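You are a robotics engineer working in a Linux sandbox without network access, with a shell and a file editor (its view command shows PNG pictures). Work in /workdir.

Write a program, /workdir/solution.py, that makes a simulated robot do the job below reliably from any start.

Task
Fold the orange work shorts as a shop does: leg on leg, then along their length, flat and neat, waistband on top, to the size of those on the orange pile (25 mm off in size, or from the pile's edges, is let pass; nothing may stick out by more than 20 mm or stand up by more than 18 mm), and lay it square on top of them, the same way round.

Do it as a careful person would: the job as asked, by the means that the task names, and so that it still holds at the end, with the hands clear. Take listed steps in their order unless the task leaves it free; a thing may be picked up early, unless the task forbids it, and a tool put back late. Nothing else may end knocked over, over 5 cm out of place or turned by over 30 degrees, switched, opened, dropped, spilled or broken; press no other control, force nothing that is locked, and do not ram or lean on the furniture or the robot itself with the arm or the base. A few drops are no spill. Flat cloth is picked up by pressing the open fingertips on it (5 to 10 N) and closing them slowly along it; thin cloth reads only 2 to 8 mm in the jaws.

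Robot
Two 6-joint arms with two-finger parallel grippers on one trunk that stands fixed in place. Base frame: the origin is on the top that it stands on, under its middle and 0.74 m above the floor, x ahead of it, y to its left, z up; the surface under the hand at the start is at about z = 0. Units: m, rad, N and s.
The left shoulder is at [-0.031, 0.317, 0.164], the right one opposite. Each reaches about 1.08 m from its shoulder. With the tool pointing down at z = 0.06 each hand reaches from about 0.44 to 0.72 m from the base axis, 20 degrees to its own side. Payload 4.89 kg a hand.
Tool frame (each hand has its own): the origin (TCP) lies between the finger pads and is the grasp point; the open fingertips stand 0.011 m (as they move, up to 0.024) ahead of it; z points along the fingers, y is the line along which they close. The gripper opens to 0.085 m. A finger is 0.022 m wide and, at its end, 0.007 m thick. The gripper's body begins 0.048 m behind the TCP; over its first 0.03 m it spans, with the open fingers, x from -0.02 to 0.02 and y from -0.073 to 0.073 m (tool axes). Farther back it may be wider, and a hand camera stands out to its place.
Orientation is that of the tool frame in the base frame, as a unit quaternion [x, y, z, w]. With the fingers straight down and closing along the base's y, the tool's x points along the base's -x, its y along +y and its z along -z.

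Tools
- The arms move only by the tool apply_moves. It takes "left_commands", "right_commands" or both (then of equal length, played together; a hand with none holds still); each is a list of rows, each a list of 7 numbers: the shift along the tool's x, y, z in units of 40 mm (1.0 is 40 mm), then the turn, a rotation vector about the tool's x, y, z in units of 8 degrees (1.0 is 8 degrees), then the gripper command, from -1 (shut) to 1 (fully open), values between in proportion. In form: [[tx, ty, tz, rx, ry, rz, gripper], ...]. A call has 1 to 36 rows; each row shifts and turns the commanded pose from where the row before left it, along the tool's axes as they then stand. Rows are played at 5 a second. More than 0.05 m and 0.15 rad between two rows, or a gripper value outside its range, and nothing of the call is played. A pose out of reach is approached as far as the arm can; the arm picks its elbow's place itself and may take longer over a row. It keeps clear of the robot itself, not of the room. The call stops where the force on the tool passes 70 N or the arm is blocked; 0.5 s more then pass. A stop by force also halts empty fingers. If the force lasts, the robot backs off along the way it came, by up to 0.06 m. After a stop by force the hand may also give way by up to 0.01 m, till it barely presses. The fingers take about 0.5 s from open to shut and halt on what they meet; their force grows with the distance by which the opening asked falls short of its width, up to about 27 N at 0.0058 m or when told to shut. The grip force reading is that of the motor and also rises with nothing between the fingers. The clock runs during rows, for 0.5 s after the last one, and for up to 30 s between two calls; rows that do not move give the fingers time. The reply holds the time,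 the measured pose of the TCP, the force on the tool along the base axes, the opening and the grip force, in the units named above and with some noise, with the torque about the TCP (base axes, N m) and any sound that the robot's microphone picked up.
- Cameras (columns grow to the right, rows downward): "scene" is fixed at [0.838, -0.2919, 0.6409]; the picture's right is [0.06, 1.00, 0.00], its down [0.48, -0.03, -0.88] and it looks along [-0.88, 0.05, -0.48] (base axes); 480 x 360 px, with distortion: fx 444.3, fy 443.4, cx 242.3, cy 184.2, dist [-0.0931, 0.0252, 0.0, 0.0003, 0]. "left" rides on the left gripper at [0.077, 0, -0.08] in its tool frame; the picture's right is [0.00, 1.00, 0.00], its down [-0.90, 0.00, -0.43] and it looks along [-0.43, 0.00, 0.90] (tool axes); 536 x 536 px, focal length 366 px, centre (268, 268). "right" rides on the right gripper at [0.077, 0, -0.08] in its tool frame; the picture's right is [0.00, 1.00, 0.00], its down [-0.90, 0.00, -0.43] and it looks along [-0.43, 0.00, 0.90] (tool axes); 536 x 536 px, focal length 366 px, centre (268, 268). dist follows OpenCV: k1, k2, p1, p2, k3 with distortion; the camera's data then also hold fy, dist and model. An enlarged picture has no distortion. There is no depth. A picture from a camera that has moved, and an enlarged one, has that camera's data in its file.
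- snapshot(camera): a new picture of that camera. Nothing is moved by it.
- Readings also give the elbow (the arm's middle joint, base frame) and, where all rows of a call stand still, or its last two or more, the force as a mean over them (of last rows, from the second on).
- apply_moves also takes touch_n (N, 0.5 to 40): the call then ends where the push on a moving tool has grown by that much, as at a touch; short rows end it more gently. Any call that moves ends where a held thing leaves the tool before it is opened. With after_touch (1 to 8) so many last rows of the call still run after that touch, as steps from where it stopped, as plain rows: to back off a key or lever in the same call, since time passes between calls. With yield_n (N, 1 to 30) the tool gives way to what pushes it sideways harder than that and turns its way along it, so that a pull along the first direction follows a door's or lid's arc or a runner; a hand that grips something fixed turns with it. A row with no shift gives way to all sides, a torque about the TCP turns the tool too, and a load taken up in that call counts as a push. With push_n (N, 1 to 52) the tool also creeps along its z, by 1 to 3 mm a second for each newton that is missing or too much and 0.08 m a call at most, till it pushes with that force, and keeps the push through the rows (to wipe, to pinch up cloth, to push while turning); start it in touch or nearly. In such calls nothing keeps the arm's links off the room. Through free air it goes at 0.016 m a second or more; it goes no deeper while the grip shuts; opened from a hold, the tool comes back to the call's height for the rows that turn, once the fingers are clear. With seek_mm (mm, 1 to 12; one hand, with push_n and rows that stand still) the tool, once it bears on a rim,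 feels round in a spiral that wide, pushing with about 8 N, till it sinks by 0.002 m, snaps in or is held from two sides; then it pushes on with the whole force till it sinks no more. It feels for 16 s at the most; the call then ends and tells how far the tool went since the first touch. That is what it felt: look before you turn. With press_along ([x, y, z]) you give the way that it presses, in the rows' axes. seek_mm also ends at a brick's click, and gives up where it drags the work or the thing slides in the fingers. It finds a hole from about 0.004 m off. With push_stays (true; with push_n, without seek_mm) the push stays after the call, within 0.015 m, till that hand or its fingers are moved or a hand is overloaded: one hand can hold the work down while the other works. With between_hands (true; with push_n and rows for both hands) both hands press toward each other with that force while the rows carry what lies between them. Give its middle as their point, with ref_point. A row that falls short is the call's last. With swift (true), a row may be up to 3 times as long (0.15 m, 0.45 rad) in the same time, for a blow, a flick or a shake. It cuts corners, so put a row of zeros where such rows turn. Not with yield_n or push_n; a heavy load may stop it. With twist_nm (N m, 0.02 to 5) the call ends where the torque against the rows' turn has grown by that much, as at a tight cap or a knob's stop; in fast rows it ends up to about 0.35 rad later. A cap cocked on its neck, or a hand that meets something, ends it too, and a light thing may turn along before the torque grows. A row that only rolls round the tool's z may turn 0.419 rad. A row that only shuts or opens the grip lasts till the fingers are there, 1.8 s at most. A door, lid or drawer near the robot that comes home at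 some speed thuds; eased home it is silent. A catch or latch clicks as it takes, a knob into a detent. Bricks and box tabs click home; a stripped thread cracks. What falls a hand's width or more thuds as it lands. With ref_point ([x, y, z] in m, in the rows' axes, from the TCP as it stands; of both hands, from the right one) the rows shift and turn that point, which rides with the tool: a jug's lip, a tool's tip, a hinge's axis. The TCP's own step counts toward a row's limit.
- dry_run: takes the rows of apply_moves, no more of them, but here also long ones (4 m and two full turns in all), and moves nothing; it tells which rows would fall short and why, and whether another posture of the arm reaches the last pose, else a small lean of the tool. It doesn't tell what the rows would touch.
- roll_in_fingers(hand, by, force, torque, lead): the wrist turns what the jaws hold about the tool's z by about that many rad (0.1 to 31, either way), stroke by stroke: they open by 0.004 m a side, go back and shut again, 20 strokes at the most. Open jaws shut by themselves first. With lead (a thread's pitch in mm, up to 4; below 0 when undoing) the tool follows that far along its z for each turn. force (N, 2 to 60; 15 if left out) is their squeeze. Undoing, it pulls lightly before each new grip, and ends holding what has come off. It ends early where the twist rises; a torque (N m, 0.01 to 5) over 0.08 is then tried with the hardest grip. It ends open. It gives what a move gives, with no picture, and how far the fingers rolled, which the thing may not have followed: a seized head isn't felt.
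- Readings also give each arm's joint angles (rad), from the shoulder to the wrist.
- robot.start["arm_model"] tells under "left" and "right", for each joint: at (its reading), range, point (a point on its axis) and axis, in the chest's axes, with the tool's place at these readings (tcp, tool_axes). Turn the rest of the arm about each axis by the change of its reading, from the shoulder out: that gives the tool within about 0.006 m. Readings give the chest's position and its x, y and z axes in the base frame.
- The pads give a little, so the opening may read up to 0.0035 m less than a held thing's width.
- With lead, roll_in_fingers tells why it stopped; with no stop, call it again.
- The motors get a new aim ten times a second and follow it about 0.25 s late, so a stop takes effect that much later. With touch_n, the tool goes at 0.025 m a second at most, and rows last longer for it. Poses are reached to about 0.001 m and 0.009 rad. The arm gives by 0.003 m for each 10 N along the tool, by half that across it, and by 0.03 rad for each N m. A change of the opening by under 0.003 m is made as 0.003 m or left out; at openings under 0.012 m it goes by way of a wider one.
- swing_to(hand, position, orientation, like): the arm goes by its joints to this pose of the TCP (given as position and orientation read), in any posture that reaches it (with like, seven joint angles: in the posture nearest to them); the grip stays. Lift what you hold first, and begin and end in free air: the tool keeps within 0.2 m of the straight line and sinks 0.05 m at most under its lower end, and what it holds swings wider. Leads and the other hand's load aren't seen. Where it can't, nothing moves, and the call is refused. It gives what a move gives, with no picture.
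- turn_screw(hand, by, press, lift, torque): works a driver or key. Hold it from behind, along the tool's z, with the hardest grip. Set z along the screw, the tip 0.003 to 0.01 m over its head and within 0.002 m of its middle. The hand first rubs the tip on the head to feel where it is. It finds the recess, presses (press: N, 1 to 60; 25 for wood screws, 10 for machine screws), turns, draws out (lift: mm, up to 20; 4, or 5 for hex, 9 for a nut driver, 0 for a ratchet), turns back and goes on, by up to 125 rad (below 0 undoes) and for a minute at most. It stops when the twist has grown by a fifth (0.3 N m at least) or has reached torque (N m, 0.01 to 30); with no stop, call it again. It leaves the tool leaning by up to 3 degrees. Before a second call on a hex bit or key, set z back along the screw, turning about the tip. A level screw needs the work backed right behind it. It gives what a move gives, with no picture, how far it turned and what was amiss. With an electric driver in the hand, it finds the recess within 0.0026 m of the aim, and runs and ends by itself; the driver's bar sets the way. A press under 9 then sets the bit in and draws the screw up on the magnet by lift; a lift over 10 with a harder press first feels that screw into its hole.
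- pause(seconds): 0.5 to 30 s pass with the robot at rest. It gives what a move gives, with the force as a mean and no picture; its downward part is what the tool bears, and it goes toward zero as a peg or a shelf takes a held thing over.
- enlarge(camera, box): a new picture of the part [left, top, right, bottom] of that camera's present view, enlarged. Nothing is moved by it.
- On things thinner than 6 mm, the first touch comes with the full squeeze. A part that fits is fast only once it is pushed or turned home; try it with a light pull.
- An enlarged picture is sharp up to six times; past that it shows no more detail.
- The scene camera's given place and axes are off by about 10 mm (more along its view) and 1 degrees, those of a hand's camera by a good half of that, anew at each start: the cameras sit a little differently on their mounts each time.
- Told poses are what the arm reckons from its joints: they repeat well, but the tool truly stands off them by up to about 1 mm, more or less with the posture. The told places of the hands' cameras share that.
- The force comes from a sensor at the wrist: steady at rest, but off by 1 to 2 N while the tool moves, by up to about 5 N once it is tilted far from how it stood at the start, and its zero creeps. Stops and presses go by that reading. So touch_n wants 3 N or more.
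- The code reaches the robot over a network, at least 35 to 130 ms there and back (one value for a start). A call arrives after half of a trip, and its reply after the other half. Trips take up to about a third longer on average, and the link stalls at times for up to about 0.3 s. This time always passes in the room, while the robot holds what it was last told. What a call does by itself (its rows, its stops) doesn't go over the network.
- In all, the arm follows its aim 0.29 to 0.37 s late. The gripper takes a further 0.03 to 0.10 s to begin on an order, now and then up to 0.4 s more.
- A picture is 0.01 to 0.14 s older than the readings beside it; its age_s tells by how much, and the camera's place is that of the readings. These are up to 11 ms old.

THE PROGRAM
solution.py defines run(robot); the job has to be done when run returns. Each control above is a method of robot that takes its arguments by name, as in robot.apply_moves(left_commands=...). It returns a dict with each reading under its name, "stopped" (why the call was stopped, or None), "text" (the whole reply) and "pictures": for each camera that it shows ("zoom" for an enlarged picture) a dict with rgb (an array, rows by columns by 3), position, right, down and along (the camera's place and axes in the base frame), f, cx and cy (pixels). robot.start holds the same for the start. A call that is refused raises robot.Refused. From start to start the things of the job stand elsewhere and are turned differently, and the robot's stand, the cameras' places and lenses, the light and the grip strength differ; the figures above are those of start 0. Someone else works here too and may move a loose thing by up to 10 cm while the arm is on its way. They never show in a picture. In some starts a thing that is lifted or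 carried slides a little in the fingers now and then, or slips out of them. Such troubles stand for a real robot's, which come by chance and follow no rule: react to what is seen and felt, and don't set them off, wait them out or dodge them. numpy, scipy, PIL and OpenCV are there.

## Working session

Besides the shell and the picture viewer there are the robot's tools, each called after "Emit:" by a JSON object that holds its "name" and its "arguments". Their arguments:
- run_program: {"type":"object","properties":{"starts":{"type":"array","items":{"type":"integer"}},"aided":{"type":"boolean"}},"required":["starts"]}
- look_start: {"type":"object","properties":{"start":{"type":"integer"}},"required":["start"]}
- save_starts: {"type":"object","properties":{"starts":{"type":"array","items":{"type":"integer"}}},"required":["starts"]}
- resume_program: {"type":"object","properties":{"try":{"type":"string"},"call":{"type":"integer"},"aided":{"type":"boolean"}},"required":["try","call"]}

Start 0 reads:
time: 0.0
left_position: [0.3853, -0.0461, 0.3131]
left_orientation: [0.0, 1.0, 0.0, 0.0]
left_force: [0.0, 0.0, 0.0]
left_moment: [0.0, 0.0, 0.0]
left_finger_gap: 0.0851
left_grasp_force: 0.2
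left_joint angles: [0.723, 0.145, 0.0, 1.501, 1.646, 1.571, 0.723]
left_elbow: [0.1009, 0.3738, 0.585]
right_position: [0.3804, -0.4775, 0.3157]
right_orientation: [-0.002, 1.0, -0.003, 0.0]
right_force: [0.0, 0.0, 0.0]
right_moment: [0.0, 0.0, 0.0]
right_finger_gap: 0.0851
right_grasp_force: 0.1
right_joint angles: [-0.597, -0.478, 0.0, 2.007, 1.532, 1.576, -0.6]
right_elbow: [-0.0982, -0.304, 0.542]
chest position: [0.0001, 0.0001, 0.1639]
chest axes: [[1.0, -0.0002, 0.0], [0.0002, 1.0, 0.0], [0.0, 0.0, 1.0]]
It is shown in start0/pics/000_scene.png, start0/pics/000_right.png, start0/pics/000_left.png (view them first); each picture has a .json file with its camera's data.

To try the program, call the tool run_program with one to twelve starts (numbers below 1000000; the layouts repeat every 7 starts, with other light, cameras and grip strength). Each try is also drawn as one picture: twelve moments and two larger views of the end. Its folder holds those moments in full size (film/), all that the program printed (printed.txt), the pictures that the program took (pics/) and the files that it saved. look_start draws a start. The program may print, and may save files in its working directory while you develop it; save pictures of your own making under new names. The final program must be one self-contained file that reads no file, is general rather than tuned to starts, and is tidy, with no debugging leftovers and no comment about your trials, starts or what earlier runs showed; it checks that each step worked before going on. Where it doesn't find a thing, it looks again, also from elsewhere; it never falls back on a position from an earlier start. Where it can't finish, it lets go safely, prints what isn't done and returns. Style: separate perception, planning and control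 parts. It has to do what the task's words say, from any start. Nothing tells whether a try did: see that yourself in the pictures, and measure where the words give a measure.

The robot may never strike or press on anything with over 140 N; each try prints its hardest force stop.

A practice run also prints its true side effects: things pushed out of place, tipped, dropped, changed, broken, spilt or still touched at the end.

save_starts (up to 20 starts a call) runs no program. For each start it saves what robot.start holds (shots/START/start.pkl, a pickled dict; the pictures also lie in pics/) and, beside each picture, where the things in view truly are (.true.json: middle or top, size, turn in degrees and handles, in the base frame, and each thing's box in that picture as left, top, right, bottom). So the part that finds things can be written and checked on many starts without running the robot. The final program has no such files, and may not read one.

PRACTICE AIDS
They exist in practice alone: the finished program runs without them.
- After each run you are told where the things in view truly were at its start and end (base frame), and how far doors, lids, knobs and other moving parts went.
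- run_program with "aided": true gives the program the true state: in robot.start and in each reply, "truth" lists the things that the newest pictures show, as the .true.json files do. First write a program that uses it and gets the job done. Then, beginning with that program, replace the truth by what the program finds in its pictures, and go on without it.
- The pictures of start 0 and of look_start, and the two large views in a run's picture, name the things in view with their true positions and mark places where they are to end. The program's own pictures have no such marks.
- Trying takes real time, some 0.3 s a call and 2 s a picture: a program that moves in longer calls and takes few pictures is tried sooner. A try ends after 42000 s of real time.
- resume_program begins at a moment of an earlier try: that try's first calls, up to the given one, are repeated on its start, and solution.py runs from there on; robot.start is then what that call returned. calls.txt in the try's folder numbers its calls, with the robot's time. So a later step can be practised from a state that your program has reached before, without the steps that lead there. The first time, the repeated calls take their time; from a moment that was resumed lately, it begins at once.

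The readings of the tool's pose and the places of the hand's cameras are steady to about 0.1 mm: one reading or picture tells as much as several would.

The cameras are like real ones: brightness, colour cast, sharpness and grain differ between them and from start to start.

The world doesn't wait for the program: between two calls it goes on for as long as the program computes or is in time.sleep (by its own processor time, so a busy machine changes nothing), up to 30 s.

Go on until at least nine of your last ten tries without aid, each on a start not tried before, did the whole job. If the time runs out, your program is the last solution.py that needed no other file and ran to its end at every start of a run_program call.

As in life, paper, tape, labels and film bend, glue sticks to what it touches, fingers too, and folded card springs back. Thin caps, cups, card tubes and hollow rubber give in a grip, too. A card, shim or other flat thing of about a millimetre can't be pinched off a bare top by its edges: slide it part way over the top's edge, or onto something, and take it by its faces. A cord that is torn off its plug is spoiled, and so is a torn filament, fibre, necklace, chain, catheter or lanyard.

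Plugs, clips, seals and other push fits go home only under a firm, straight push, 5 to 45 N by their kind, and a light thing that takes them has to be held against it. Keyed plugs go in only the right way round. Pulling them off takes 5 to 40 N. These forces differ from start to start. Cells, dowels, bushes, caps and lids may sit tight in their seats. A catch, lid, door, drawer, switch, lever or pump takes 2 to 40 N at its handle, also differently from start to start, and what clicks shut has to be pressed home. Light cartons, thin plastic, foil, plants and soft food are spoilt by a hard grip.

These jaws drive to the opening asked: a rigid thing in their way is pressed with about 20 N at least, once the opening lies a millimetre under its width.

```bash
cd /workdir && ls -laR . | head -50 && cat start0/pics/*.json; nproc; free -g; python3 -V; pip list 2>/dev/null
```

```text
.:
total 16
drwxr-xr-x  4 agent agent 4096 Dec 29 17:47 .
drwxr-xr-x 22 root  root  4096 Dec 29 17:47 ..
drwxr-xr-x  2 agent agent 4096 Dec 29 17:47 pics
drwxr-xr-x  3 agent agent 4096 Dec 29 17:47 start0

./pics:
total 8
drwxr-xr-x 2 agent agent 4096 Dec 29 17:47 .
drwxr-xr-x 4 agent agent 4096 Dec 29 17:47 ..

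./start0:
total 12
drwxr-xr-x 3 agent agent 4096 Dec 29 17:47 .
drwxr-xr-x 4 agent agent 4096 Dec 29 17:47 ..
drwxr-xr-x 2 agent agent 4096 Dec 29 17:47 pics

./start0/pics:
total 876
drwxr-xr-x 2 agent agent   4096 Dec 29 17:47 .
drwxr-xr-x 3 agent agent   4096 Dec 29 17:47 ..
-rw-r--r-- 1 agent agent    198 Jan  1  1970 000_left.json
-rw-r--r-- 1 agent agent 264905 Jan  1  1970 000_left.png
-rw-r--r-- 1 agent agent    198 Jan  1  1970 000_right.json
-rw-r--r-- 1 agent agent 391260 Jan  1  1970 000_right.png
-rw-r--r-- 1 agent agent    270 Jan  1  1970 000_scene.json
-rw-r--r-- 1 agent agent 216832 Jan  1  1970 000_scene.png
{"position": [0.3086, -0.0455, 0.3936], "right": [0.0007, 1.0, -0.0003], "down": [0.9024, -0.0006, 0.4309], "along": [0.4309, -0.0006, -0.9024], "f": 365.9, "cx": 268.0, "cy": 268.0, "age_s": 0.044}{"position": [0.3039, -0.4764, 0.3956], "right": [-0.0029, 1.0, -0.0051], "down": [0.9024, 0.0047, 0.4309], "along": [0.4309, -0.0033, -0.9024], "f": 365.9, "cx": 268.0, "cy": 268.0, "age_s": 0.021}{"position": [0.838, -0.2919, 0.6409], "right": [0.0582, 0.9983, 0.0], "down": [0.4804, -0.028, -0.8766], "along": [-0.8751, 0.051, -0.4812], "f": 444.3, "cx": 242.3, "cy": 184.2, "fy": 443.4, "dist": [-0.0931, 0.0252, 0.0, 0.0003, 0], "model": "radial", "age_s": 0.041}2
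               total        used        free      shared  buff/cache   available
Mem:               3           0           3           0           0           3
Swap:              0           0           0
Python 3.13.15
```

View /workdir/start0/pics/000_scene.png

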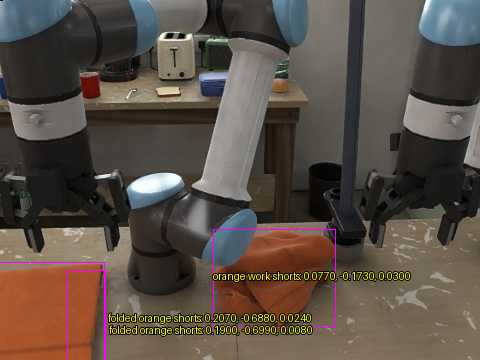

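View /workdir/start0/pics/000_right.png

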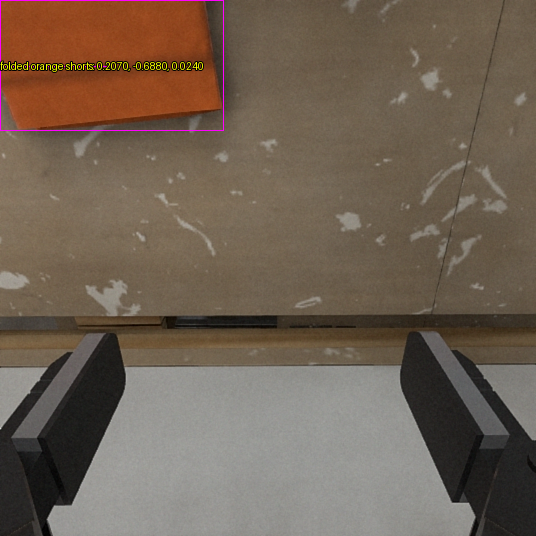

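View /workdir/start0/pics/000_left.png

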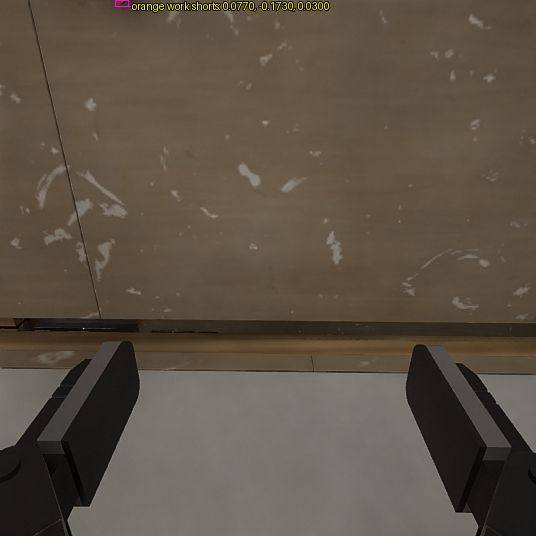

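Emit:
{"name": "save_starts", "arguments": {"starts": [0,1,2,3,4,5,6,7,8,9,10,11,12,13]}}

```text
shots/0: start.pkl, pics/000_scene.true.json, pics/000_right.true.json, pics/000_left.true.json
shots/1: start.pkl, pics/000_scene.true.json, pics/000_right.true.json, pics/000_left.true.json
shots/2: start.pkl, pics/000_scene.true.json, pics/000_right.true.json, pics/000_left.true.json
shots/3: start.pkl, pics/000_scene.true.json, pics/000_right.true.json, pics/000_left.true.json
shots/4: start.pkl, pics/000_scene.true.json, pics/000_right.true.json, pics/000_left.true.json
shots/5: start.pkl, pics/000_scene.true.json, pics/000_right.true.json, pics/000_left.true.json
shots/6: start.pkl, pics/000_scene.true.json, pics/000_right.true.json, pics/000_left.true.json
shots/7: start.pkl, pics/000_scene.true.json, pics/000_right.true.json, pics/000_left.true.json
shots/8: start.pkl, pics/000_scene.true.json, pics/000_right.true.json, pics/000_left.true.json
shots/9: start.pkl, pics/000_scene.true.json, pics/000_right.true.json, pics/000_left.true.json
shots/10: start.pkl, pics/000_scene.true.json, pics/000_right.true.json, pics/000_left.true.json
shots/11: start.pkl, pics/000_scene.true.json, pics/000_right.true.json, pics/000_left.true.json
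shots/12: start.pkl, pics/000_scene.true.json, pics/000_right.true.json, pics/000_left.true.json
shots/13: start.pkl, pics/000_scene.true.json, pics/000_right.true.json, pics/000_left.true.json
```

Emit:
{"name": "look_start", "arguments": {"start": 1}}

```text
time: 0.0
left_position: [0.3842, -0.0538, 0.292]
left_orientation: [0.0, 1.0, 0.0, -0.001]
left_force: [0.0, 0.0, 0.0]
left_moment: [0.0, 0.0, 0.0]
left_finger_gap: 0.0851
left_grasp_force: 0.0
left_joint angles: [0.735, 0.164, 0.0, 1.532, 1.695, 1.571, 0.735]
left_elbow: [0.107, 0.368, 0.5829]
right_position: [0.6531, -0.2816, 0.2721]
right_orientation: [0.0, 1.0, 0.0, 0.0]
right_force: [0.0, 0.0, 0.0]
right_moment: [0.0, 0.0, 0.0]
right_finger_gap: 0.0851
right_grasp_force: 0.1
right_joint angles: [0.007, 0.255, 0.0, 1.473, 1.728, 1.571, 0.007]
right_elbow: [0.167, -0.412, 0.5751]
chest position: [-0.0, -0.0001, 0.1641]
chest axes: [[1.0, 0.0, 0.0], [0.0, 1.0, 0.0], [0.0, 0.0, 1.0]]
pictures: runs/002_start1/pics/000_scene.png, runs/002_start1/pics/000_right.png, runs/002_start1/pics/000_left.png
```

```bash
cd /workdir && ls -R shots/0; for i in 0 1 2 3 4 5 6 7; do echo == $i; cat shots/$i/pics/000_scene.true.json; echo; cat shots/$i/pics/000_scene.json; echo; done
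python3 - <<'E'
import pickle
d=pickle.load(open('shots/0/start.pkl','rb'))
for k,v in d.items():
    if k=='pictures':
        for c,p in v.items(): print(c,{a:(b if a!='rgb' else b.shape) for a,b in p.items()})
    else: print(k,v)
E
```

```text
shots/0:
pics
start.pkl

shots/0/pics:
000_left.json
000_left.png
000_left.true.json
000_right.json
000_right.png
000_right.true.json
000_scene.json
000_scene.png
000_scene.true.json
== 0
{"time_s": 0.0, "things": [{"name": "orange work shorts", "centre": [0.077, -0.173, 0.03], "corners": [[0.24, -0.182, 0.008], [0.088, -0.043, 0.066], [-0.082, -0.126, 0.011], [0.129, -0.305, 0.026]], "top_z": 0.094, "own_corners": [[0.02, -0.175, 0.001], [0.109, -0.068, 0.002], [0.053, -0.143, 0.029], [0.187, -0.122, 0.002]], "lies_open": 0.22, "neck": [0.156, -0.108, 0.002], "box": [213, 229, 335, 327]}, {"name": "folded orange shorts", "centre": [0.207, -0.688, 0.024], "size": [0.317, 0.278, 0.016], "yaw": -84.0, "tilt": 0, "foot_top_z": [0.016, 0.032], "box": [-7, 262, 104, 371]}, {"name": "folded orange shorts", "centre": [0.19, -0.699, 0.008], "size": [0.317, 0.278, 0.016], "yaw": -86.0, "tilt": 0, "foot_top_z": [-0.003, 0.018], "box": [67, 270, 105, 371]}]}
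{"position": [0.838, -0.2919, 0.6409], "right": [0.0582, 0.9983, 0.0], "down": [0.4804, -0.028, -0.8766], "along": [-0.8751, 0.051, -0.4812], "f": 444.3, "cx": 242.3, "cy": 184.2, "fy": 443.4, "dist": [-0.0931, 0.0252, 0.0, 0.0003, 0], "model": "radial", "age_s": 0.041}
== 1
{"time_s": 0.0, "things": [{"name": "orange work shorts", "centre": [0.077, -0.173, 0.03], "corners": [[0.24, -0.182, 0.008], [0.088, -0.043, 0.066], [-0.082, -0.126, 0.011], [0.129, -0.305, 0.026]], "top_z": 0.094, "own_corners": [[0.02, -0.175, 0.001], [0.109, -0.068, 0.002], [0.053, -0.143, 0.029], [0.187, -0.122, 0.002]], "lies_open": 0.22, "neck": [0.156, -0.108, 0.002], "box": [235, 258, 377, 375]}]}
{"position": [-0.3511, -0.0054, 0.6957], "right": [-0.119, -0.9929, 0.0], "down": [-0.6296, 0.0755, -0.7732], "along": [0.7677, -0.092, -0.6341], "f": 433.3, "cx": 242.3, "cy": 184.2, "fy": 432.4, "dist": [-0.0931, 0.0252, 0.0, 0.0003, 0], "model": "radial", "age_s": 0.041}
== 2
{"time_s": 0.0, "things": [{"name": "orange work shorts", "centre": [0.077, -0.173, 0.03], "corners": [[0.24, -0.182, 0.008], [0.088, -0.043, 0.066], [-0.082, -0.126, 0.011], [0.129, -0.305, 0.026]], "top_z": 0.094, "own_corners": [[0.02, -0.175, 0.001], [0.109, -0.068, 0.002], [0.053, -0.143, 0.029], [0.187, -0.122, 0.002]], "lies_open": 0.22, "neck": [0.156, -0.108, 0.002], "box": [252, 192, 359, 267]}]}
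{"position": [0.9963, -0.1965, 0.6803], "right": [-0.1618, 0.9868, 0.0], "down": [0.4933, 0.0809, -0.8661], "along": [-0.8547, -0.1402, -0.4998], "f": 433.0, "cx": 242.3, "cy": 184.2, "fy": 432.1, "dist": [-0.0931, 0.0252, 0.0, 0.0003, 0], "model": "radial", "age_s": 0.114}
== 3
{"time_s": 0.0, "things": [{"name": "orange work shorts", "centre": [0.077, -0.173, 0.03], "corners": [[0.24, -0.182, 0.008], [0.088, -0.043, 0.066], [-0.082, -0.126, 0.011], [0.129, -0.305, 0.026]], "top_z": 0.094, "own_corners": [[0.02, -0.175, 0.001], [0.109, -0.068, 0.002], [0.053, -0.143, 0.029], [0.187, -0.122, 0.002]], "lies_open": 0.22, "neck": [0.156, -0.108, 0.002], "box": [208, 164, 279, 230]}]}
{"position": [1.0642, -0.6349, 1.021], "right": [0.4119, 0.9112, 0.0], "down": [0.5933, -0.2682, -0.759], "along": [-0.6916, 0.3126, -0.6511], "f": 444.3, "cx": 242.3, "cy": 184.2, "fy": 443.4, "dist": [-0.0931, 0.0252, 0.0, 0.0003, 0], "model": "radial", "age_s": 0.026}
== 4
{"time_s": 0.0, "things": [{"name": "orange work shorts", "centre": [0.077, -0.173, 0.03], "corners": [[0.24, -0.182, 0.008], [0.088, -0.043, 0.066], [-0.082, -0.126, 0.011], [0.129, -0.305, 0.026]], "top_z": 0.094, "own_corners": [[0.02, -0.175, 0.001], [0.109, -0.068, 0.002], [0.053, -0.143, 0.029], [0.187, -0.122, 0.002]], "lies_open": 0.22, "neck": [0.156, -0.108, 0.002], "box": [239, 239, 381, 373]}, {"name": "folded orange shorts", "centre": [0.206, -0.673, 0.024], "size": [0.317, 0.278, 0.016], "yaw": -77.0, "tilt": 0, "foot_top_z": [0.016, 0.032]}, {"name": "folded orange shorts", "centre": [0.192, -0.682, 0.008], "size": [0.317, 0.278, 0.016], "yaw": -79.0, "tilt": 0, "foot_top_z": [-0.003, 0.018]}]}
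{"position": [-0.4, -0.0963, 0.7392], "right": [0.0965, -0.9953, 0.0], "down": [-0.6679, -0.0647, -0.7414], "along": [0.738, 0.0715, -0.671], "f": 444.3, "cx": 242.3, "cy": 184.2, "fy": 443.4, "dist": [-0.0931, 0.0252, 0.0, 0.0003, 0], "model": "radial", "age_s": 0.103}
== 5
{"time_s": 0.0, "things": [{"name": "orange work shorts", "centre": [0.077, -0.173, 0.03], "corners": [[0.24, -0.182, 0.008], [0.088, -0.043, 0.066], [-0.082, -0.126, 0.011], [0.129, -0.305, 0.026]], "top_z": 0.094, "own_corners": [[0.02, -0.175, 0.001], [0.109, -0.068, 0.002], [0.053, -0.143, 0.029], [0.187, -0.122, 0.002]], "lies_open": 0.22, "neck": [0.156, -0.108, 0.002], "box": [143, 182, 231, 271]}]}
{"position": [0.8817, -0.6192, 0.7125], "right": [0.6057, 0.7957, 0.0], "down": [0.4268, -0.3249, -0.8439], "along": [-0.6715, 0.5112, -0.5364], "f": 444.3, "cx": 242.3, "cy": 184.2, "fy": 443.4, "dist": [-0.0931, 0.0252, 0.0, 0.0003, 0], "model": "radial", "age_s": 0.095}
== 6
{"time_s": 0.0, "things": [{"name": "orange work shorts", "centre": [0.077, -0.173, 0.03], "corners": [[0.24, -0.182, 0.008], [0.088, -0.043, 0.066], [-0.082, -0.126, 0.011], [0.129, -0.305, 0.026]], "top_z": 0.094, "own_corners": [[0.02, -0.175, 0.001], [0.109, -0.068, 0.002], [0.053, -0.143, 0.029], [0.187, -0.122, 0.002]], "lies_open": 0.22, "neck": [0.156, -0.108, 0.002], "box": [195, 231, 295, 317]}, {"name": "folded orange shorts", "centre": [0.077, -0.68, 0.024], "size": [0.317, 0.278, 0.016], "yaw": -88.0, "tilt": 0, "foot_top_z": [0.016, 0.032], "box": [368, 218, 493, 289]}]}
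{"position": [-0.7901, -0.0469, 0.7874], "right": [-0.1433, -0.9897, 0.0], "down": [-0.4978, 0.0721, -0.8643], "along": [0.8554, -0.1238, -0.503], "f": 444.3, "cx": 242.3, "cy": 184.2, "fy": 443.4, "dist": [-0.0931, 0.0252, 0.0, 0.0003, 0], "model": "radial", "age_s": 0.108}
== 7
{"time_s": 0.0, "things": [{"name": "orange work shorts", "centre": [0.077, -0.173, 0.03], "corners": [[0.24, -0.182, 0.008], [0.088, -0.043, 0.066], [-0.082, -0.126, 0.011], [0.129, -0.305, 0.026]], "top_z": 0.094, "own_corners": [[0.02, -0.175, 0.001], [0.109, -0.068, 0.002], [0.053, -0.143, 0.029], [0.187, -0.122, 0.002]], "lies_open": 0.22, "neck": [0.156, -0.108, 0.002], "box": [230, 213, 323, 279]}, {"name": "folded orange shorts", "centre": [0.207, -0.687, 0.024], "size": [0.317, 0.278, 0.016], "yaw": -84.0, "tilt": 0, "foot_top_z": [0.016, 0.032], "box": [44, 216, 161, 280]}, {"name": "folded orange shorts", "centre": [0.19, -0.699, 0.008], "size": [0.317, 0.278, 0.016], "yaw": -86.0, "tilt": 0, "foot_top_z": [-0.003, 0.018], "box": [46, 225, 161, 270]}]}
{"position": [1.1668, -0.0702, 0.8431], "right": [-0.1886, 0.982, 0.0], "down": [0.4902, 0.0942, -0.8665], "along": [-0.8509, -0.1634, -0.4992], "f": 444.3, "cx": 242.3, "cy": 184.2, "fy": 443.4, "dist": [-0.0931, 0.0252, 0.0, 0.0003, 0], "model": "radial", "age_s": 0.076}
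stopped None
text time: 0.0
left_position: [0.3853, -0.0461, 0.3131]
left_orientation: [0.0, 1.0, 0.0, 0.0]
left_force: [0.0, 0.0, 0.0]
left_moment: [0.0, 0.0, 0.0]
left_finger_gap: 0.0851
left_grasp_force: 0.2
left_joint angles: [0.723, 0.145, 0.0, 1.501, 1.646, 1.571, 0.723]
left_elbow: [0.1009, 0.3738, 0.585]
right_position: [0.3804, -0.4775, 0.3157]
right_orientation: [-0.002, 1.0, -0.003, 0.0]
right_force: [0.0, 0.0, 0.0]
right_moment: [0.0, 0.0, 0.0]
right_finger_gap: 0.0851
right_grasp_force: 0.1
right_joint angles: [-0.597, -0.478, 0.0, 2.007, 1.532, 1.576, -0.6]
right_elbow: [-0.0982, -0.304, 0.542]
chest position: [0.0001, 0.0001, 0.1639]
chest axes: [[1.0, -0.0002, 0.0], [0.0002, 1.0, 0.0], [0.0, 0.0, 1.0]]
time 0.0
left_position [0.3853, -0.0461, 0.3131]
left_orientation [0.0, 1.0, 0.0, 0.0]
left_force [0.0, 0.0, 0.0]
left_moment [0.0, 0.0, 0.0]
left_finger_gap 0.0851
left_grasp_force 0.2
left_joint angles [0.723, 0.145, 0.0, 1.501, 1.646, 1.571, 0.723]
left_elbow [0.1009, 0.3738, 0.585]
right_position [0.3804, -0.4775, 0.3157]
right_orientation [-0.002, 1.0, -0.003, 0.0]
right_force [0.0, 0.0, 0.0]
right_moment [0.0, 0.0, 0.0]
right_finger_gap 0.0851
right_grasp_force 0.1
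right_joint angles [-0.597, -0.478, 0.0, 2.007, 1.532, 1.576, -0.6]
right_elbow [-0.0982, -0.304, 0.542]
chest position [0.0001, 0.0001, 0.1639]
chest axes [[1.0, -0.0002, 0.0], [0.0002, 1.0, 0.0], [0.0, 0.0, 1.0]]
scene {'position': array([ 0.838 , -0.2919,  0.6409]), 'right': array([0.0582, 0.9983, 0.    ]), 'down': array([ 0.4804, -0.028 , -0.8766]), 'along': array([-0.8751,  0.051 , -0.4812]), 'f': 444.3, 'cx': 242.3, 'cy': 184.2, 'fy': 443.4, 'dist': array([-0.0931,  0.0252,  0.    ,  0.0003,  0.    ]), 'model': 'radial', 'age_s': 0.041, 'rgb': (360, 480, 3)}
right {'position': array([ 0.3039, -0.4764,  0.3956]), 'right': array([-0.0029,  1.    , -0.0051]), 'down': array([0.9024, 0.0047, 0.4309]), 'along': array([ 0.4309, -0.0033, -0.9024]), 'f': 365.9, 'cx': 268.0, 'cy': 268.0, 'age_s': 0.021, 'rgb': (536, 536, 3)}
left {'position': array([ 0.3086, -0.0455,  0.3936]), 'right': array([ 7.e-04,  1.e+00, -3.e-04]), 'down': array([ 9.024e-01, -6.000e-04,  4.309e-01]), 'along': array([ 4.309e-01, -6.000e-04, -9.024e-01]), 'f': 365.9, 'cx': 268.0, 'cy': 268.0, 'age_s': 0.044, 'rgb': (536, 536, 3)}
arm_model {'left': {'at': [0.72344, 0.14504, 0.0, 1.50063, 1.64585, 1.57027, 0.72274], 'range': [[-2.96706, 2.96706], [-1.65806, 1.95477], [0.0, 0.0], [0.03491, 2.86234], [-1.15192, 4.76475], [-2.96706, 2.96706], [-3.05433, 3.05433]], 'point': [[0.06, 0.42, 0.0], [-0.0313, 0.3166, 0.0], [-0.0313, 0.3166, 0.0], [0.1014, 0.3741, 0.4206], [0.3944, 0.1153, 0.3912], [0.3104, 0.0201, 0.3912], [0.3853, -0.0461, 0.2912]], 'axis': [[0.0, 0.0, -1.0], [0.6619, 0.7496, 0.0], [0.0, 0.0, 0.0], [0.6619, 0.7496, 0.0], [-0.6619, -0.7496, 0.0], [0.7496, -0.6619, 0.0002], [0.0002, 0.0005, 1.0]], 'slides': [False, False, False, False, False, False, False], 'tcp': [0.3853, -0.0462, 0.1492], 'tool_axes':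 [[-1.0, 0.0006, 0.0002], [0.0006, 1.0, -0.0005], [-0.0002, -0.0005, -1.0]]}, 'right': {'at': [-0.59778, -0.47735, 0.0, 2.00748, 1.53292, 1.57551, -0.60074], 'range': [[-2.96706, 2.96706], [-1.65806, 1.95477], [0.0, 0.0], [0.03491, 2.86234], [-1.15192, 4.76475], [-2.96706, 2.96706], [-3.05433, 3.05433]], 'point': [[0.06, -0.42, 0.0], [0.1377, -0.3059, 0.0], [0.1377, -0.3059, 0.0], [-0.0975, -0.3043, 0.3775], [0.2263, -0.5247, 0.3935], [0.2977, -0.4197, 0.3935], [0.3804, -0.4766, 0.2938]], 'axis': [[0.0, 0.0, 1.0], [0.5628, 0.8266, 0.0], [0.0, 0.0, 0.0], [0.5628, 0.8266, 0.0], [-0.5628, -0.8266, 0.0], [-0.8266, 0.5628, -0.003], [-0.0002, -0.0056, -1.0]], 'slides': [False, False, False, False, False, False, False], 'tcp': [0.3804, -0.4774, 0.1518], 'tool_axes': [[-1.0, -0.003, 0.0002], [-0.003, 1.0, -0.0056], [-0.0002, -0.0056, -1.0]]}}
```

```bash
cd /workdir && python3 - <<'E'
import pickle,numpy as np,cv2
rows=[]
for i in range(7):
    d=pickle.load(open(f'shots/{i}/start.pkl','rb'))
    ims=[cv2.resize(d['pictures'][c]['rgb'],(480 if c=='scene' else 360,360)) for c in ['scene','left','right']]
    rows.append(np.hstack(ims))
cv2.imwrite('pics/a.png',np.vstack(rows[:4])[:,:,::-1])
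cv2.imwrite('pics/b.png',np.vstack(rows[4:])[:,:,::-1])
E
```

```text
(no output)
```

View /workdir/pics/a.png

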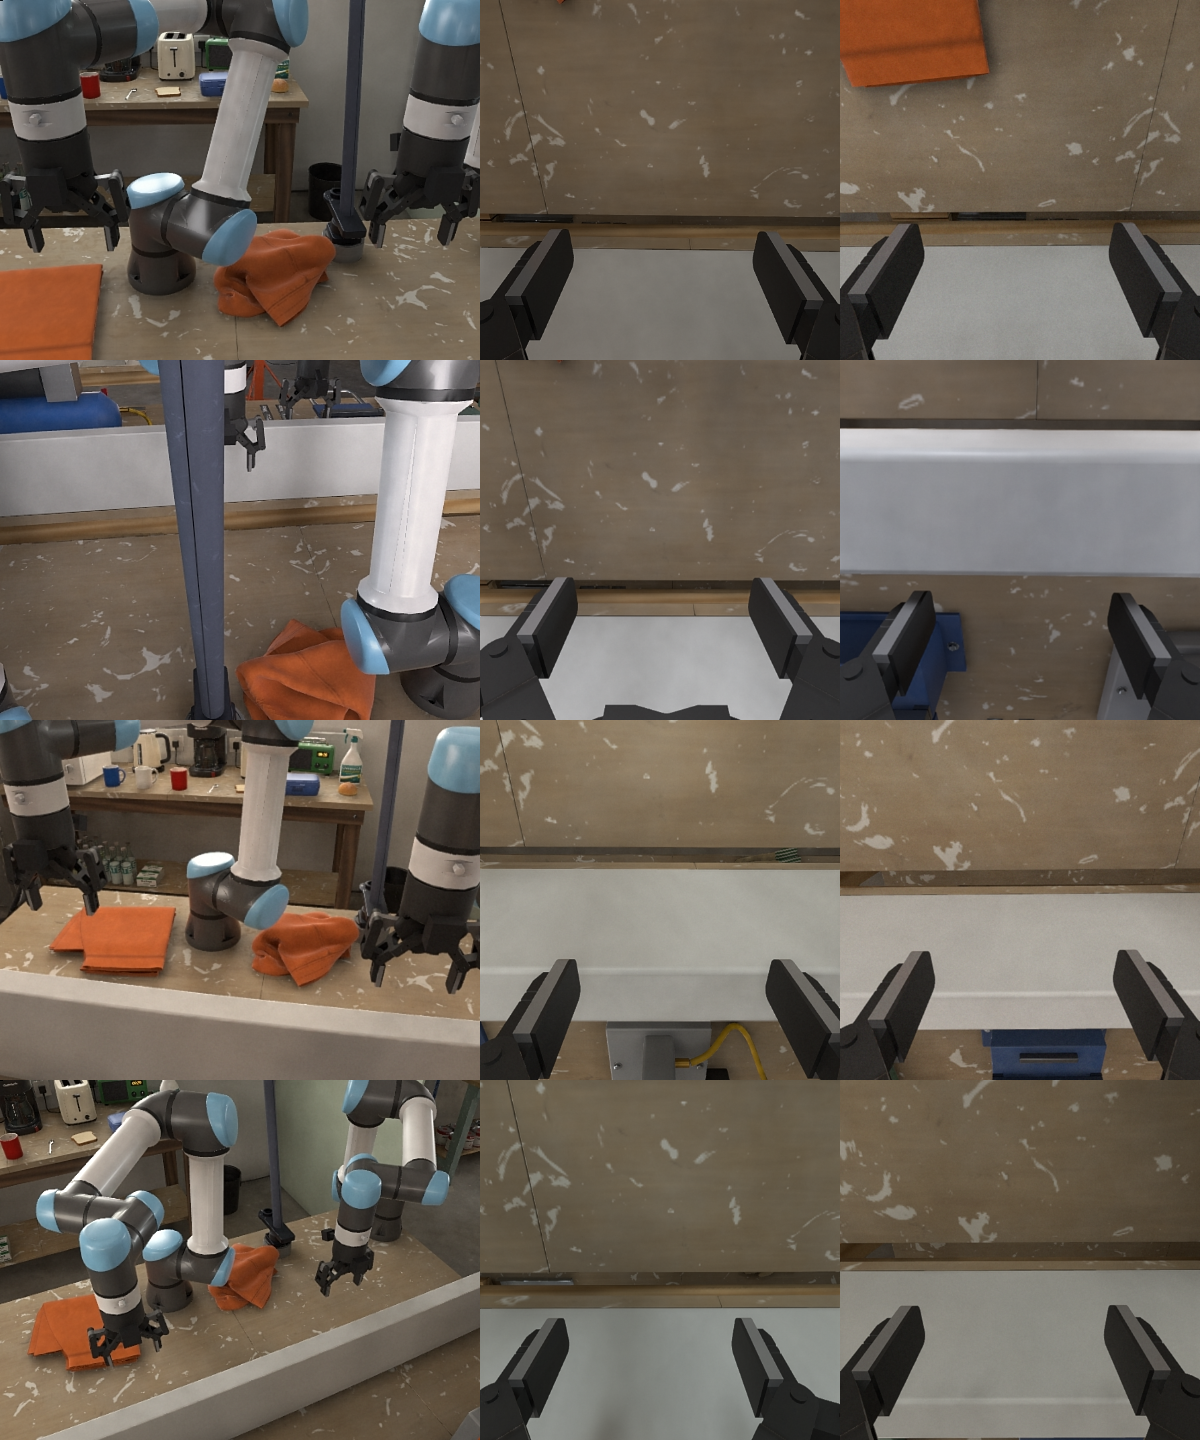

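View /workdir/pics/b.png

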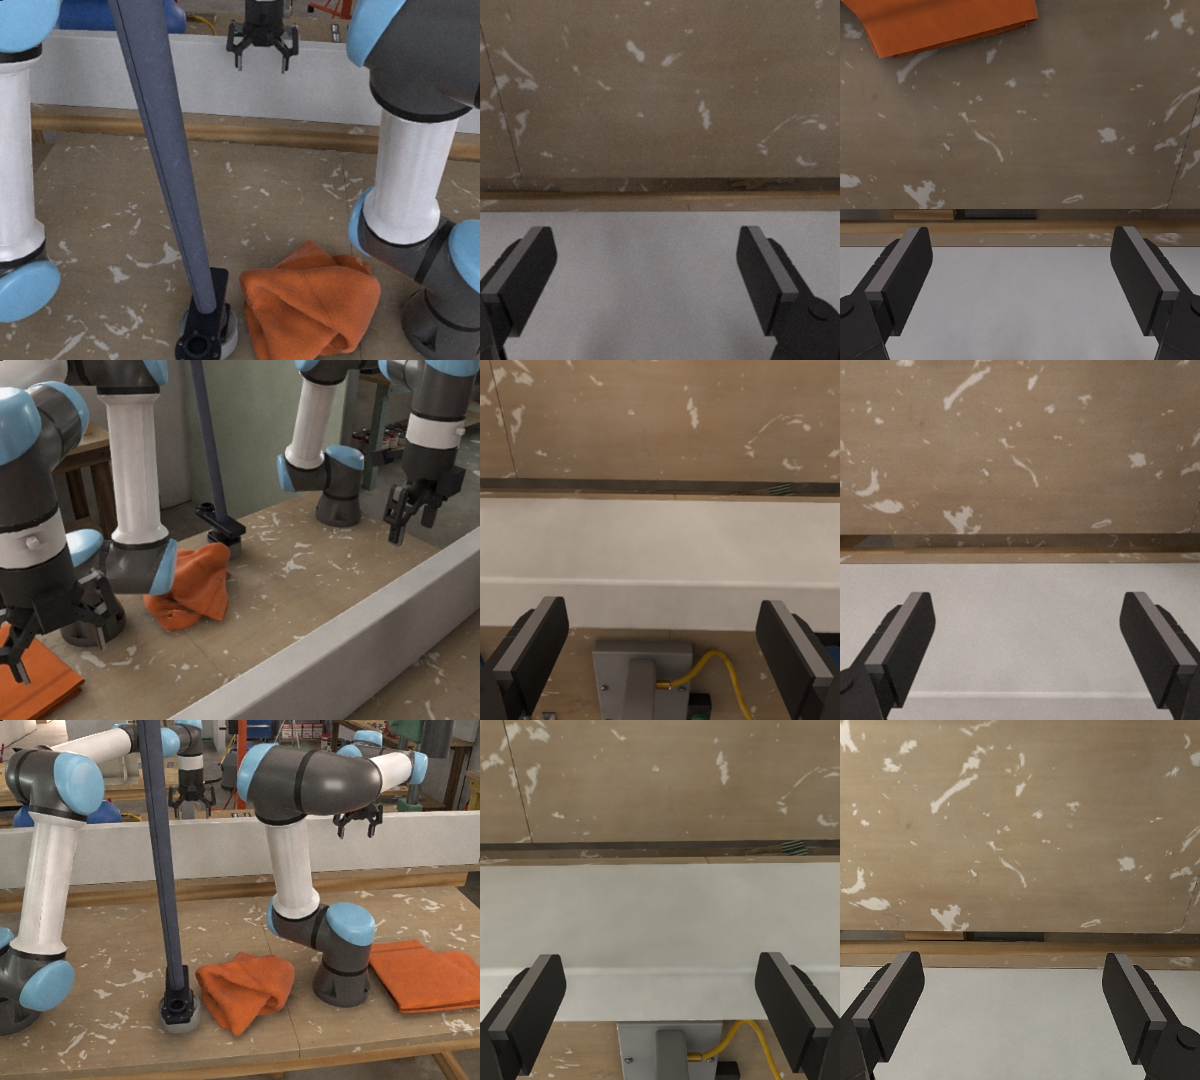

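```bash
cd /workdir && python3 - <<'E'
import pickle,json,numpy as np
for i in range(14):
    d=pickle.load(open(f'shots/{i}/start.pkl','rb'))
    print(i,d['left_position'],d['right_position'],d['left_joint angles'],d['right_joint angles'],d['chest position'],d['pictures']['scene']['position'])
    seen=set()
    for c in ['scene','left','right']:
        for t in json.load(open(f'shots/{i}/pics/000_{c}.true.json'))['things']:
            t.pop('box',None)
            s=json.dumps(t)
            if s not in seen:
                seen.add(s); print('    ',s[:200])
E
```

```text
0 [0.3853, -0.0461, 0.3131] [0.3804, -0.4775, 0.3157] [0.723, 0.145, 0.0, 1.501, 1.646, 1.571, 0.723] [-0.597, -0.478, 0.0, 2.007, 1.532, 1.576, -0.6] [0.0001, 0.0001, 0.1639] [ 0.838  -0.2919  0.6409]
     {"name": "orange work shorts", "centre": [0.077, -0.173, 0.03], "corners": [[0.24, -0.182, 0.008], [0.088, -0.043, 0.066], [-0.082, -0.126, 0.011], [0.129, -0.305, 0.026]], "top_z": 0.094, "own_corner
     {"name": "folded orange shorts", "centre": [0.207, -0.688, 0.024], "size": [0.317, 0.278, 0.016], "yaw": -84.0, "tilt": 0, "foot_top_z": [0.016, 0.032]}
     {"name": "folded orange shorts", "centre": [0.19, -0.699, 0.008], "size": [0.317, 0.278, 0.016], "yaw": -86.0, "tilt": 0, "foot_top_z": [-0.003, 0.018]}
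1 [0.3842, -0.0538, 0.292] [0.6531, -0.2816, 0.2721] [0.735, 0.164, 0.0, 1.532, 1.695, 1.571, 0.735] [0.007, 0.255, 0.0, 1.473, 1.728, 1.571, 0.007] [-0.0, -0.0001, 0.1641] [-0.3511 -0.0054  0.6957]
     {"name": "orange work shorts", "centre": [0.077, -0.173, 0.03], "corners": [[0.24, -0.182, 0.008], [0.088, -0.043, 0.066], [-0.082, -0.126, 0.011], [0.129, -0.305, 0.026]], "top_z": 0.094, "own_corner
2 [0.5591, -0.0439, 0.3183] [0.5009, -0.5453, 0.3481] [0.55, 0.428, 0.0, 1.119, 1.546, 1.571, 0.55] [-0.574, -0.129, 0.0, 1.688, 1.564, 1.569, -0.572] [-0.0001, 0.0001, 0.1638] [ 0.9963 -0.1965  0.6803]
     {"name": "orange work shorts", "centre": [0.077, -0.173, 0.03], "corners": [[0.24, -0.182, 0.008], [0.088, -0.043, 0.066], [-0.082, -0.126, 0.011], [0.129, -0.305, 0.026]], "top_z": 0.094, "own_corner
3 [0.4662, -0.0891, 0.2671] [0.4916, -0.5995, 0.3128] [0.689, 0.358, 0.0, 1.349, 1.707, 1.571, 0.689] [-0.684, -0.101, 0.0, 1.754, 1.653, 1.571, -0.684] [-0.0001, 0.0002, 0.1641] [ 1.0642 -0.6349  1.021 ]
     {"name": "orange work shorts", "centre": [0.077, -0.173, 0.03], "corners": [[0.24, -0.182, 0.008], [0.088, -0.043, 0.066], [-0.082, -0.126, 0.011], [0.129, -0.305, 0.026]], "top_z": 0.094, "own_corner
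4 [0.4723, -0.0468, 0.2833] [0.4263, -0.5087, 0.272] [0.63, 0.283, 0.0, 1.407, 1.691, 1.571, 0.63] [-0.6, -0.326, 0.0, 2.032, 1.707, 1.571, -0.6] [-0.0, 0.0002, 0.164] [-0.4    -0.0963  0.7392]
     {"name": "orange work shorts", "centre": [0.077, -0.173, 0.03], "corners": [[0.24, -0.182, 0.008], [0.088, -0.043, 0.066], [-0.082, -0.126, 0.011], [0.129, -0.305, 0.026]], "top_z": 0.094, "own_corner
     {"name": "folded orange shorts", "centre": [0.206, -0.673, 0.024], "size": [0.317, 0.278, 0.016], "yaw": -77.0, "tilt": 0, "foot_top_z": [0.016, 0.032]}
     {"name": "folded orange shorts", "centre": [0.192, -0.682, 0.008], "size": [0.317, 0.278, 0.016], "yaw": -79.0, "tilt": 0, "foot_top_z": [-0.003, 0.018]}
5 [0.5605, -0.0175, 0.3438] [0.4618, -0.5597, 0.3236] [0.515, 0.386, 0.0, 1.114, 1.499, 1.571, 0.515] [-0.654, -0.209, 0.0, 1.817, 1.607, 1.569, -0.654] [0.0, -0.0, 0.164] [ 0.8817 -0.6192  0.7125]
     {"name": "orange work shorts", "centre": [0.077, -0.173, 0.03], "corners": [[0.24, -0.182, 0.008], [0.088, -0.043, 0.066], [-0.082, -0.126, 0.011], [0.129, -0.305, 0.026]], "top_z": 0.094, "own_corner
6 [0.5571, -0.0637, 0.316] [0.411, -0.548, 0.289] [0.578, 0.461, 0.0, 1.077, 1.538, 1.571, 0.576] [-0.716, -0.34, 0.0, 1.998, 1.66, 1.573, -0.717] [0.0001, -0.0001, 0.1638] [-0.7901 -0.0469  0.7874]
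     {"name": "orange work shorts", "centre": [0.077, -0.173, 0.03], "corners": [[0.24, -0.182, 0.008], [0.088, -0.043, 0.066], [-0.082, -0.126, 0.011], [0.129, -0.305, 0.026]], "top_z": 0.094, "own_corner
     {"name": "folded orange shorts", "centre": [0.077, -0.68, 0.024], "size": [0.317, 0.278, 0.016], "yaw": -88.0, "tilt": 0, "foot_top_z": [0.016, 0.032]}
7 [0.3836, -0.0572, 0.3435] [0.4381, -0.4881, 0.2738] [0.74, 0.162, 0.0, 1.401, 1.564, 1.569, 0.74] [-0.534, -0.309, 0.0, 2.016, 1.709, 1.571, -0.536] [-0.0001, 0.0002, 0.1639] [ 1.1668 -0.0702  0.8431]
     {"name": "orange work shorts", "centre": [0.077, -0.173, 0.03], "corners": [[0.24, -0.182, 0.008], [0.088, -0.043, 0.066], [-0.082, -0.126, 0.011], [0.129, -0.305, 0.026]], "top_z": 0.094, "own_corner
     {"name": "folded orange shorts", "centre": [0.207, -0.687, 0.024], "size": [0.317, 0.278, 0.016], "yaw": -84.0, "tilt": 0, "foot_top_z": [0.016, 0.032]}
     {"name": "folded orange shorts", "centre": [0.19, -0.699, 0.008], "size": [0.317, 0.278, 0.016], "yaw": -86.0, "tilt": 0, "foot_top_z": [-0.003, 0.018]}
8 [0.3836, -0.0607, 0.3246] [0.6532, -0.2828, 0.2718] [0.745, 0.171, 0.0, 1.442, 1.613, 1.571, 0.745] [0.005, 0.253, 0.0, 1.475, 1.73, 1.573, 0.007] [0.0001, 0.0, 0.164] [0.9596 0.6809 0.8002]
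     {"name": "orange work shorts", "centre": [0.077, -0.173, 0.03], "corners": [[0.24, -0.182, 0.008], [0.088, -0.043, 0.066], [-0.082, -0.126, 0.011], [0.129, -0.305, 0.026]], "top_z": 0.094, "own_corner
9 [0.4731, -0.0361, 0.2736] [0.504, -0.5433, 0.3529] [0.614, 0.269, 0.0, 1.45, 1.719, 1.571, 0.614] [-0.565, -0.12, 0.0, 1.669, 1.55, 1.571, -0.565] [0.0002, 0.0001, 0.164] [ 0.8734 -0.2659  0.7869]
     {"name": "orange work shorts", "centre": [0.077, -0.173, 0.03], "corners": [[0.24, -0.182, 0.008], [0.088, -0.043, 0.066], [-0.082, -0.126, 0.011], [0.129, -0.305, 0.026]], "top_z": 0.094, "own_corner
10 [0.3842, -0.0567, 0.325] [0.4475, -0.6151, 0.275] [0.738, 0.164, 0.0, 1.449, 1.613, 1.571, 0.738] [-0.78, -0.176, 0.0, 1.916, 1.742, 1.571, -0.78] [0.0, 0.0, 0.164] [-0.7507  0.018   0.8743]
     {"name": "orange work shorts", "centre": [0.077, -0.173, 0.03], "corners": [[0.24, -0.182, 0.008], [0.088, -0.043, 0.066], [-0.082, -0.126, 0.011], [0.129, -0.305, 0.026]], "top_z": 0.094, "own_corner
     {"name": "folded orange shorts", "centre": [0.109, -0.703, 0.024], "size": [0.317, 0.278, 0.016], "yaw": -99.0, "tilt": 0, "foot_top_z": [0.016, 0.032]}
     {"name": "folded orange shorts", "centre": [0.092, -0.704, 0.008], "size": [0.317, 0.278, 0.016], "yaw": -102.0, "tilt": 0, "foot_top_z": [-0.003, 0.018]}
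11 [0.5597, -0.0389, 0.3046] [0.4141, -0.4466, 0.2695] [0.545, 0.421, 0.0, 1.164, 1.585, 1.571, 0.545] [-0.463, -0.387, 0.0, 2.075, 1.689, 1.571, -0.461] [0.0001, -0.0001, 0.1639] [-0.385  -0.0195  0.704 ]
     {"name": "orange work shorts", "centre": [0.077, -0.173, 0.03], "corners": [[0.24, -0.182, 0.008], [0.088, -0.043, 0.066], [-0.082, -0.126, 0.011], [0.129, -0.305, 0.026]], "top_z": 0.094, "own_corner
     {"name": "folded orange shorts", "centre": [0.206, -0.673, 0.024], "size": [0.317, 0.278, 0.016], "yaw": -77.0, "tilt": 0, "foot_top_z": [0.016, 0.032]}
     {"name": "folded orange shorts", "centre": [0.192, -0.682, 0.008], "size": [0.317, 0.278, 0.016], "yaw": -79.0, "tilt": 0, "foot_top_z": [-0.003, 0.018]}
12 [0.383, -0.0638, 0.3007] [0.5005, -0.5891, 0.3339] [0.749, 0.18, 0.0, 1.491, 1.67, 1.571, 0.749] [-0.653, -0.093, 0.0, 1.693, 1.6, 1.573, -0.653] [-0.0001, 0.0, 0.1639] [ 1.3047 -0.2037  0.7942]
     {"name": "orange work shorts", "centre": [0.077, -0.173, 0.03], "corners": [[0.24, -0.182, 0.008], [0.088, -0.043, 0.066], [-0.082, -0.126, 0.011], [0.129, -0.305, 0.026]], "top_z": 0.094, "own_corner
13 [0.5609, -0.0107, 0.3236] [0.3587, -0.525, 0.3337] [0.506, 0.374, 0.0, 1.183, 1.555, 1.571, 0.504] [-0.775, -0.499, 0.0, 1.972, 1.475, 1.571, -0.768] [-0.0002, -0.0, 0.1641] [ 0.8502 -0.212   0.8442]
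     {"name": "orange work shorts", "centre": [0.077, -0.173, 0.03], "corners": [[0.24, -0.182, 0.008], [0.088, -0.043, 0.066], [-0.082, -0.126, 0.011], [0.129, -0.305, 0.026]], "top_z": 0.094, "own_corner
     {"name": "folded orange shorts", "centre": [0.076, -0.68, 0.024], "size": [0.317, 0.278, 0.016], "yaw": -88.0, "tilt": 0, "foot_top_z": [0.016, 0.032]}
```

```bash
cd /workdir && python3 - <<'E'
import pickle,numpy as np,cv2
rows=[]
for i in range(7,13):
    d=pickle.load(open(f'shots/{i}/start.pkl','rb'))
    rows.append(cv2.resize(d['pictures']['scene']['rgb'],(640,480),interpolation=cv2.INTER_CUBIC))
cv2.imwrite('pics/a.png',np.vstack([np.hstack(rows[i:i+2]) for i in (0,2,4)])[:,:,::-1])
E
python3 -c "
import numpy, scipy, cv2, PIL; print(numpy.__version__, scipy.__version__, cv2.__version__, PIL.__version__)"; python3 -c "import matplotlib" ; python3 -c "import mujoco"; which gcc g++ cc clang; lscpu | head -20
```

```text
2.3.5 1.16.1 4.12.0 12.3.0Traceback (most recent call last):
  File "<string>", line 1, in <module>
    import matplotlib
ModuleNotFoundError: No module named 'matplotlib'
which: no gcc in (/usr/local/sbin:/usr/local/bin:/usr/sbin:/usr/bin:/sbin:/bin)
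which: no g++ in (/usr/local/sbin:/usr/local/bin:/usr/sbin:/usr/bin:/sbin:/bin)
which: no cc in (/usr/local/sbin:/usr/local/bin:/usr/sbin:/usr/bin:/sbin:/bin)
which: no clang in (/usr/local/sbin:/usr/local/bin:/usr/sbin:/usr/bin:/sbin:/bin)
bash: lscpu: command not found
```

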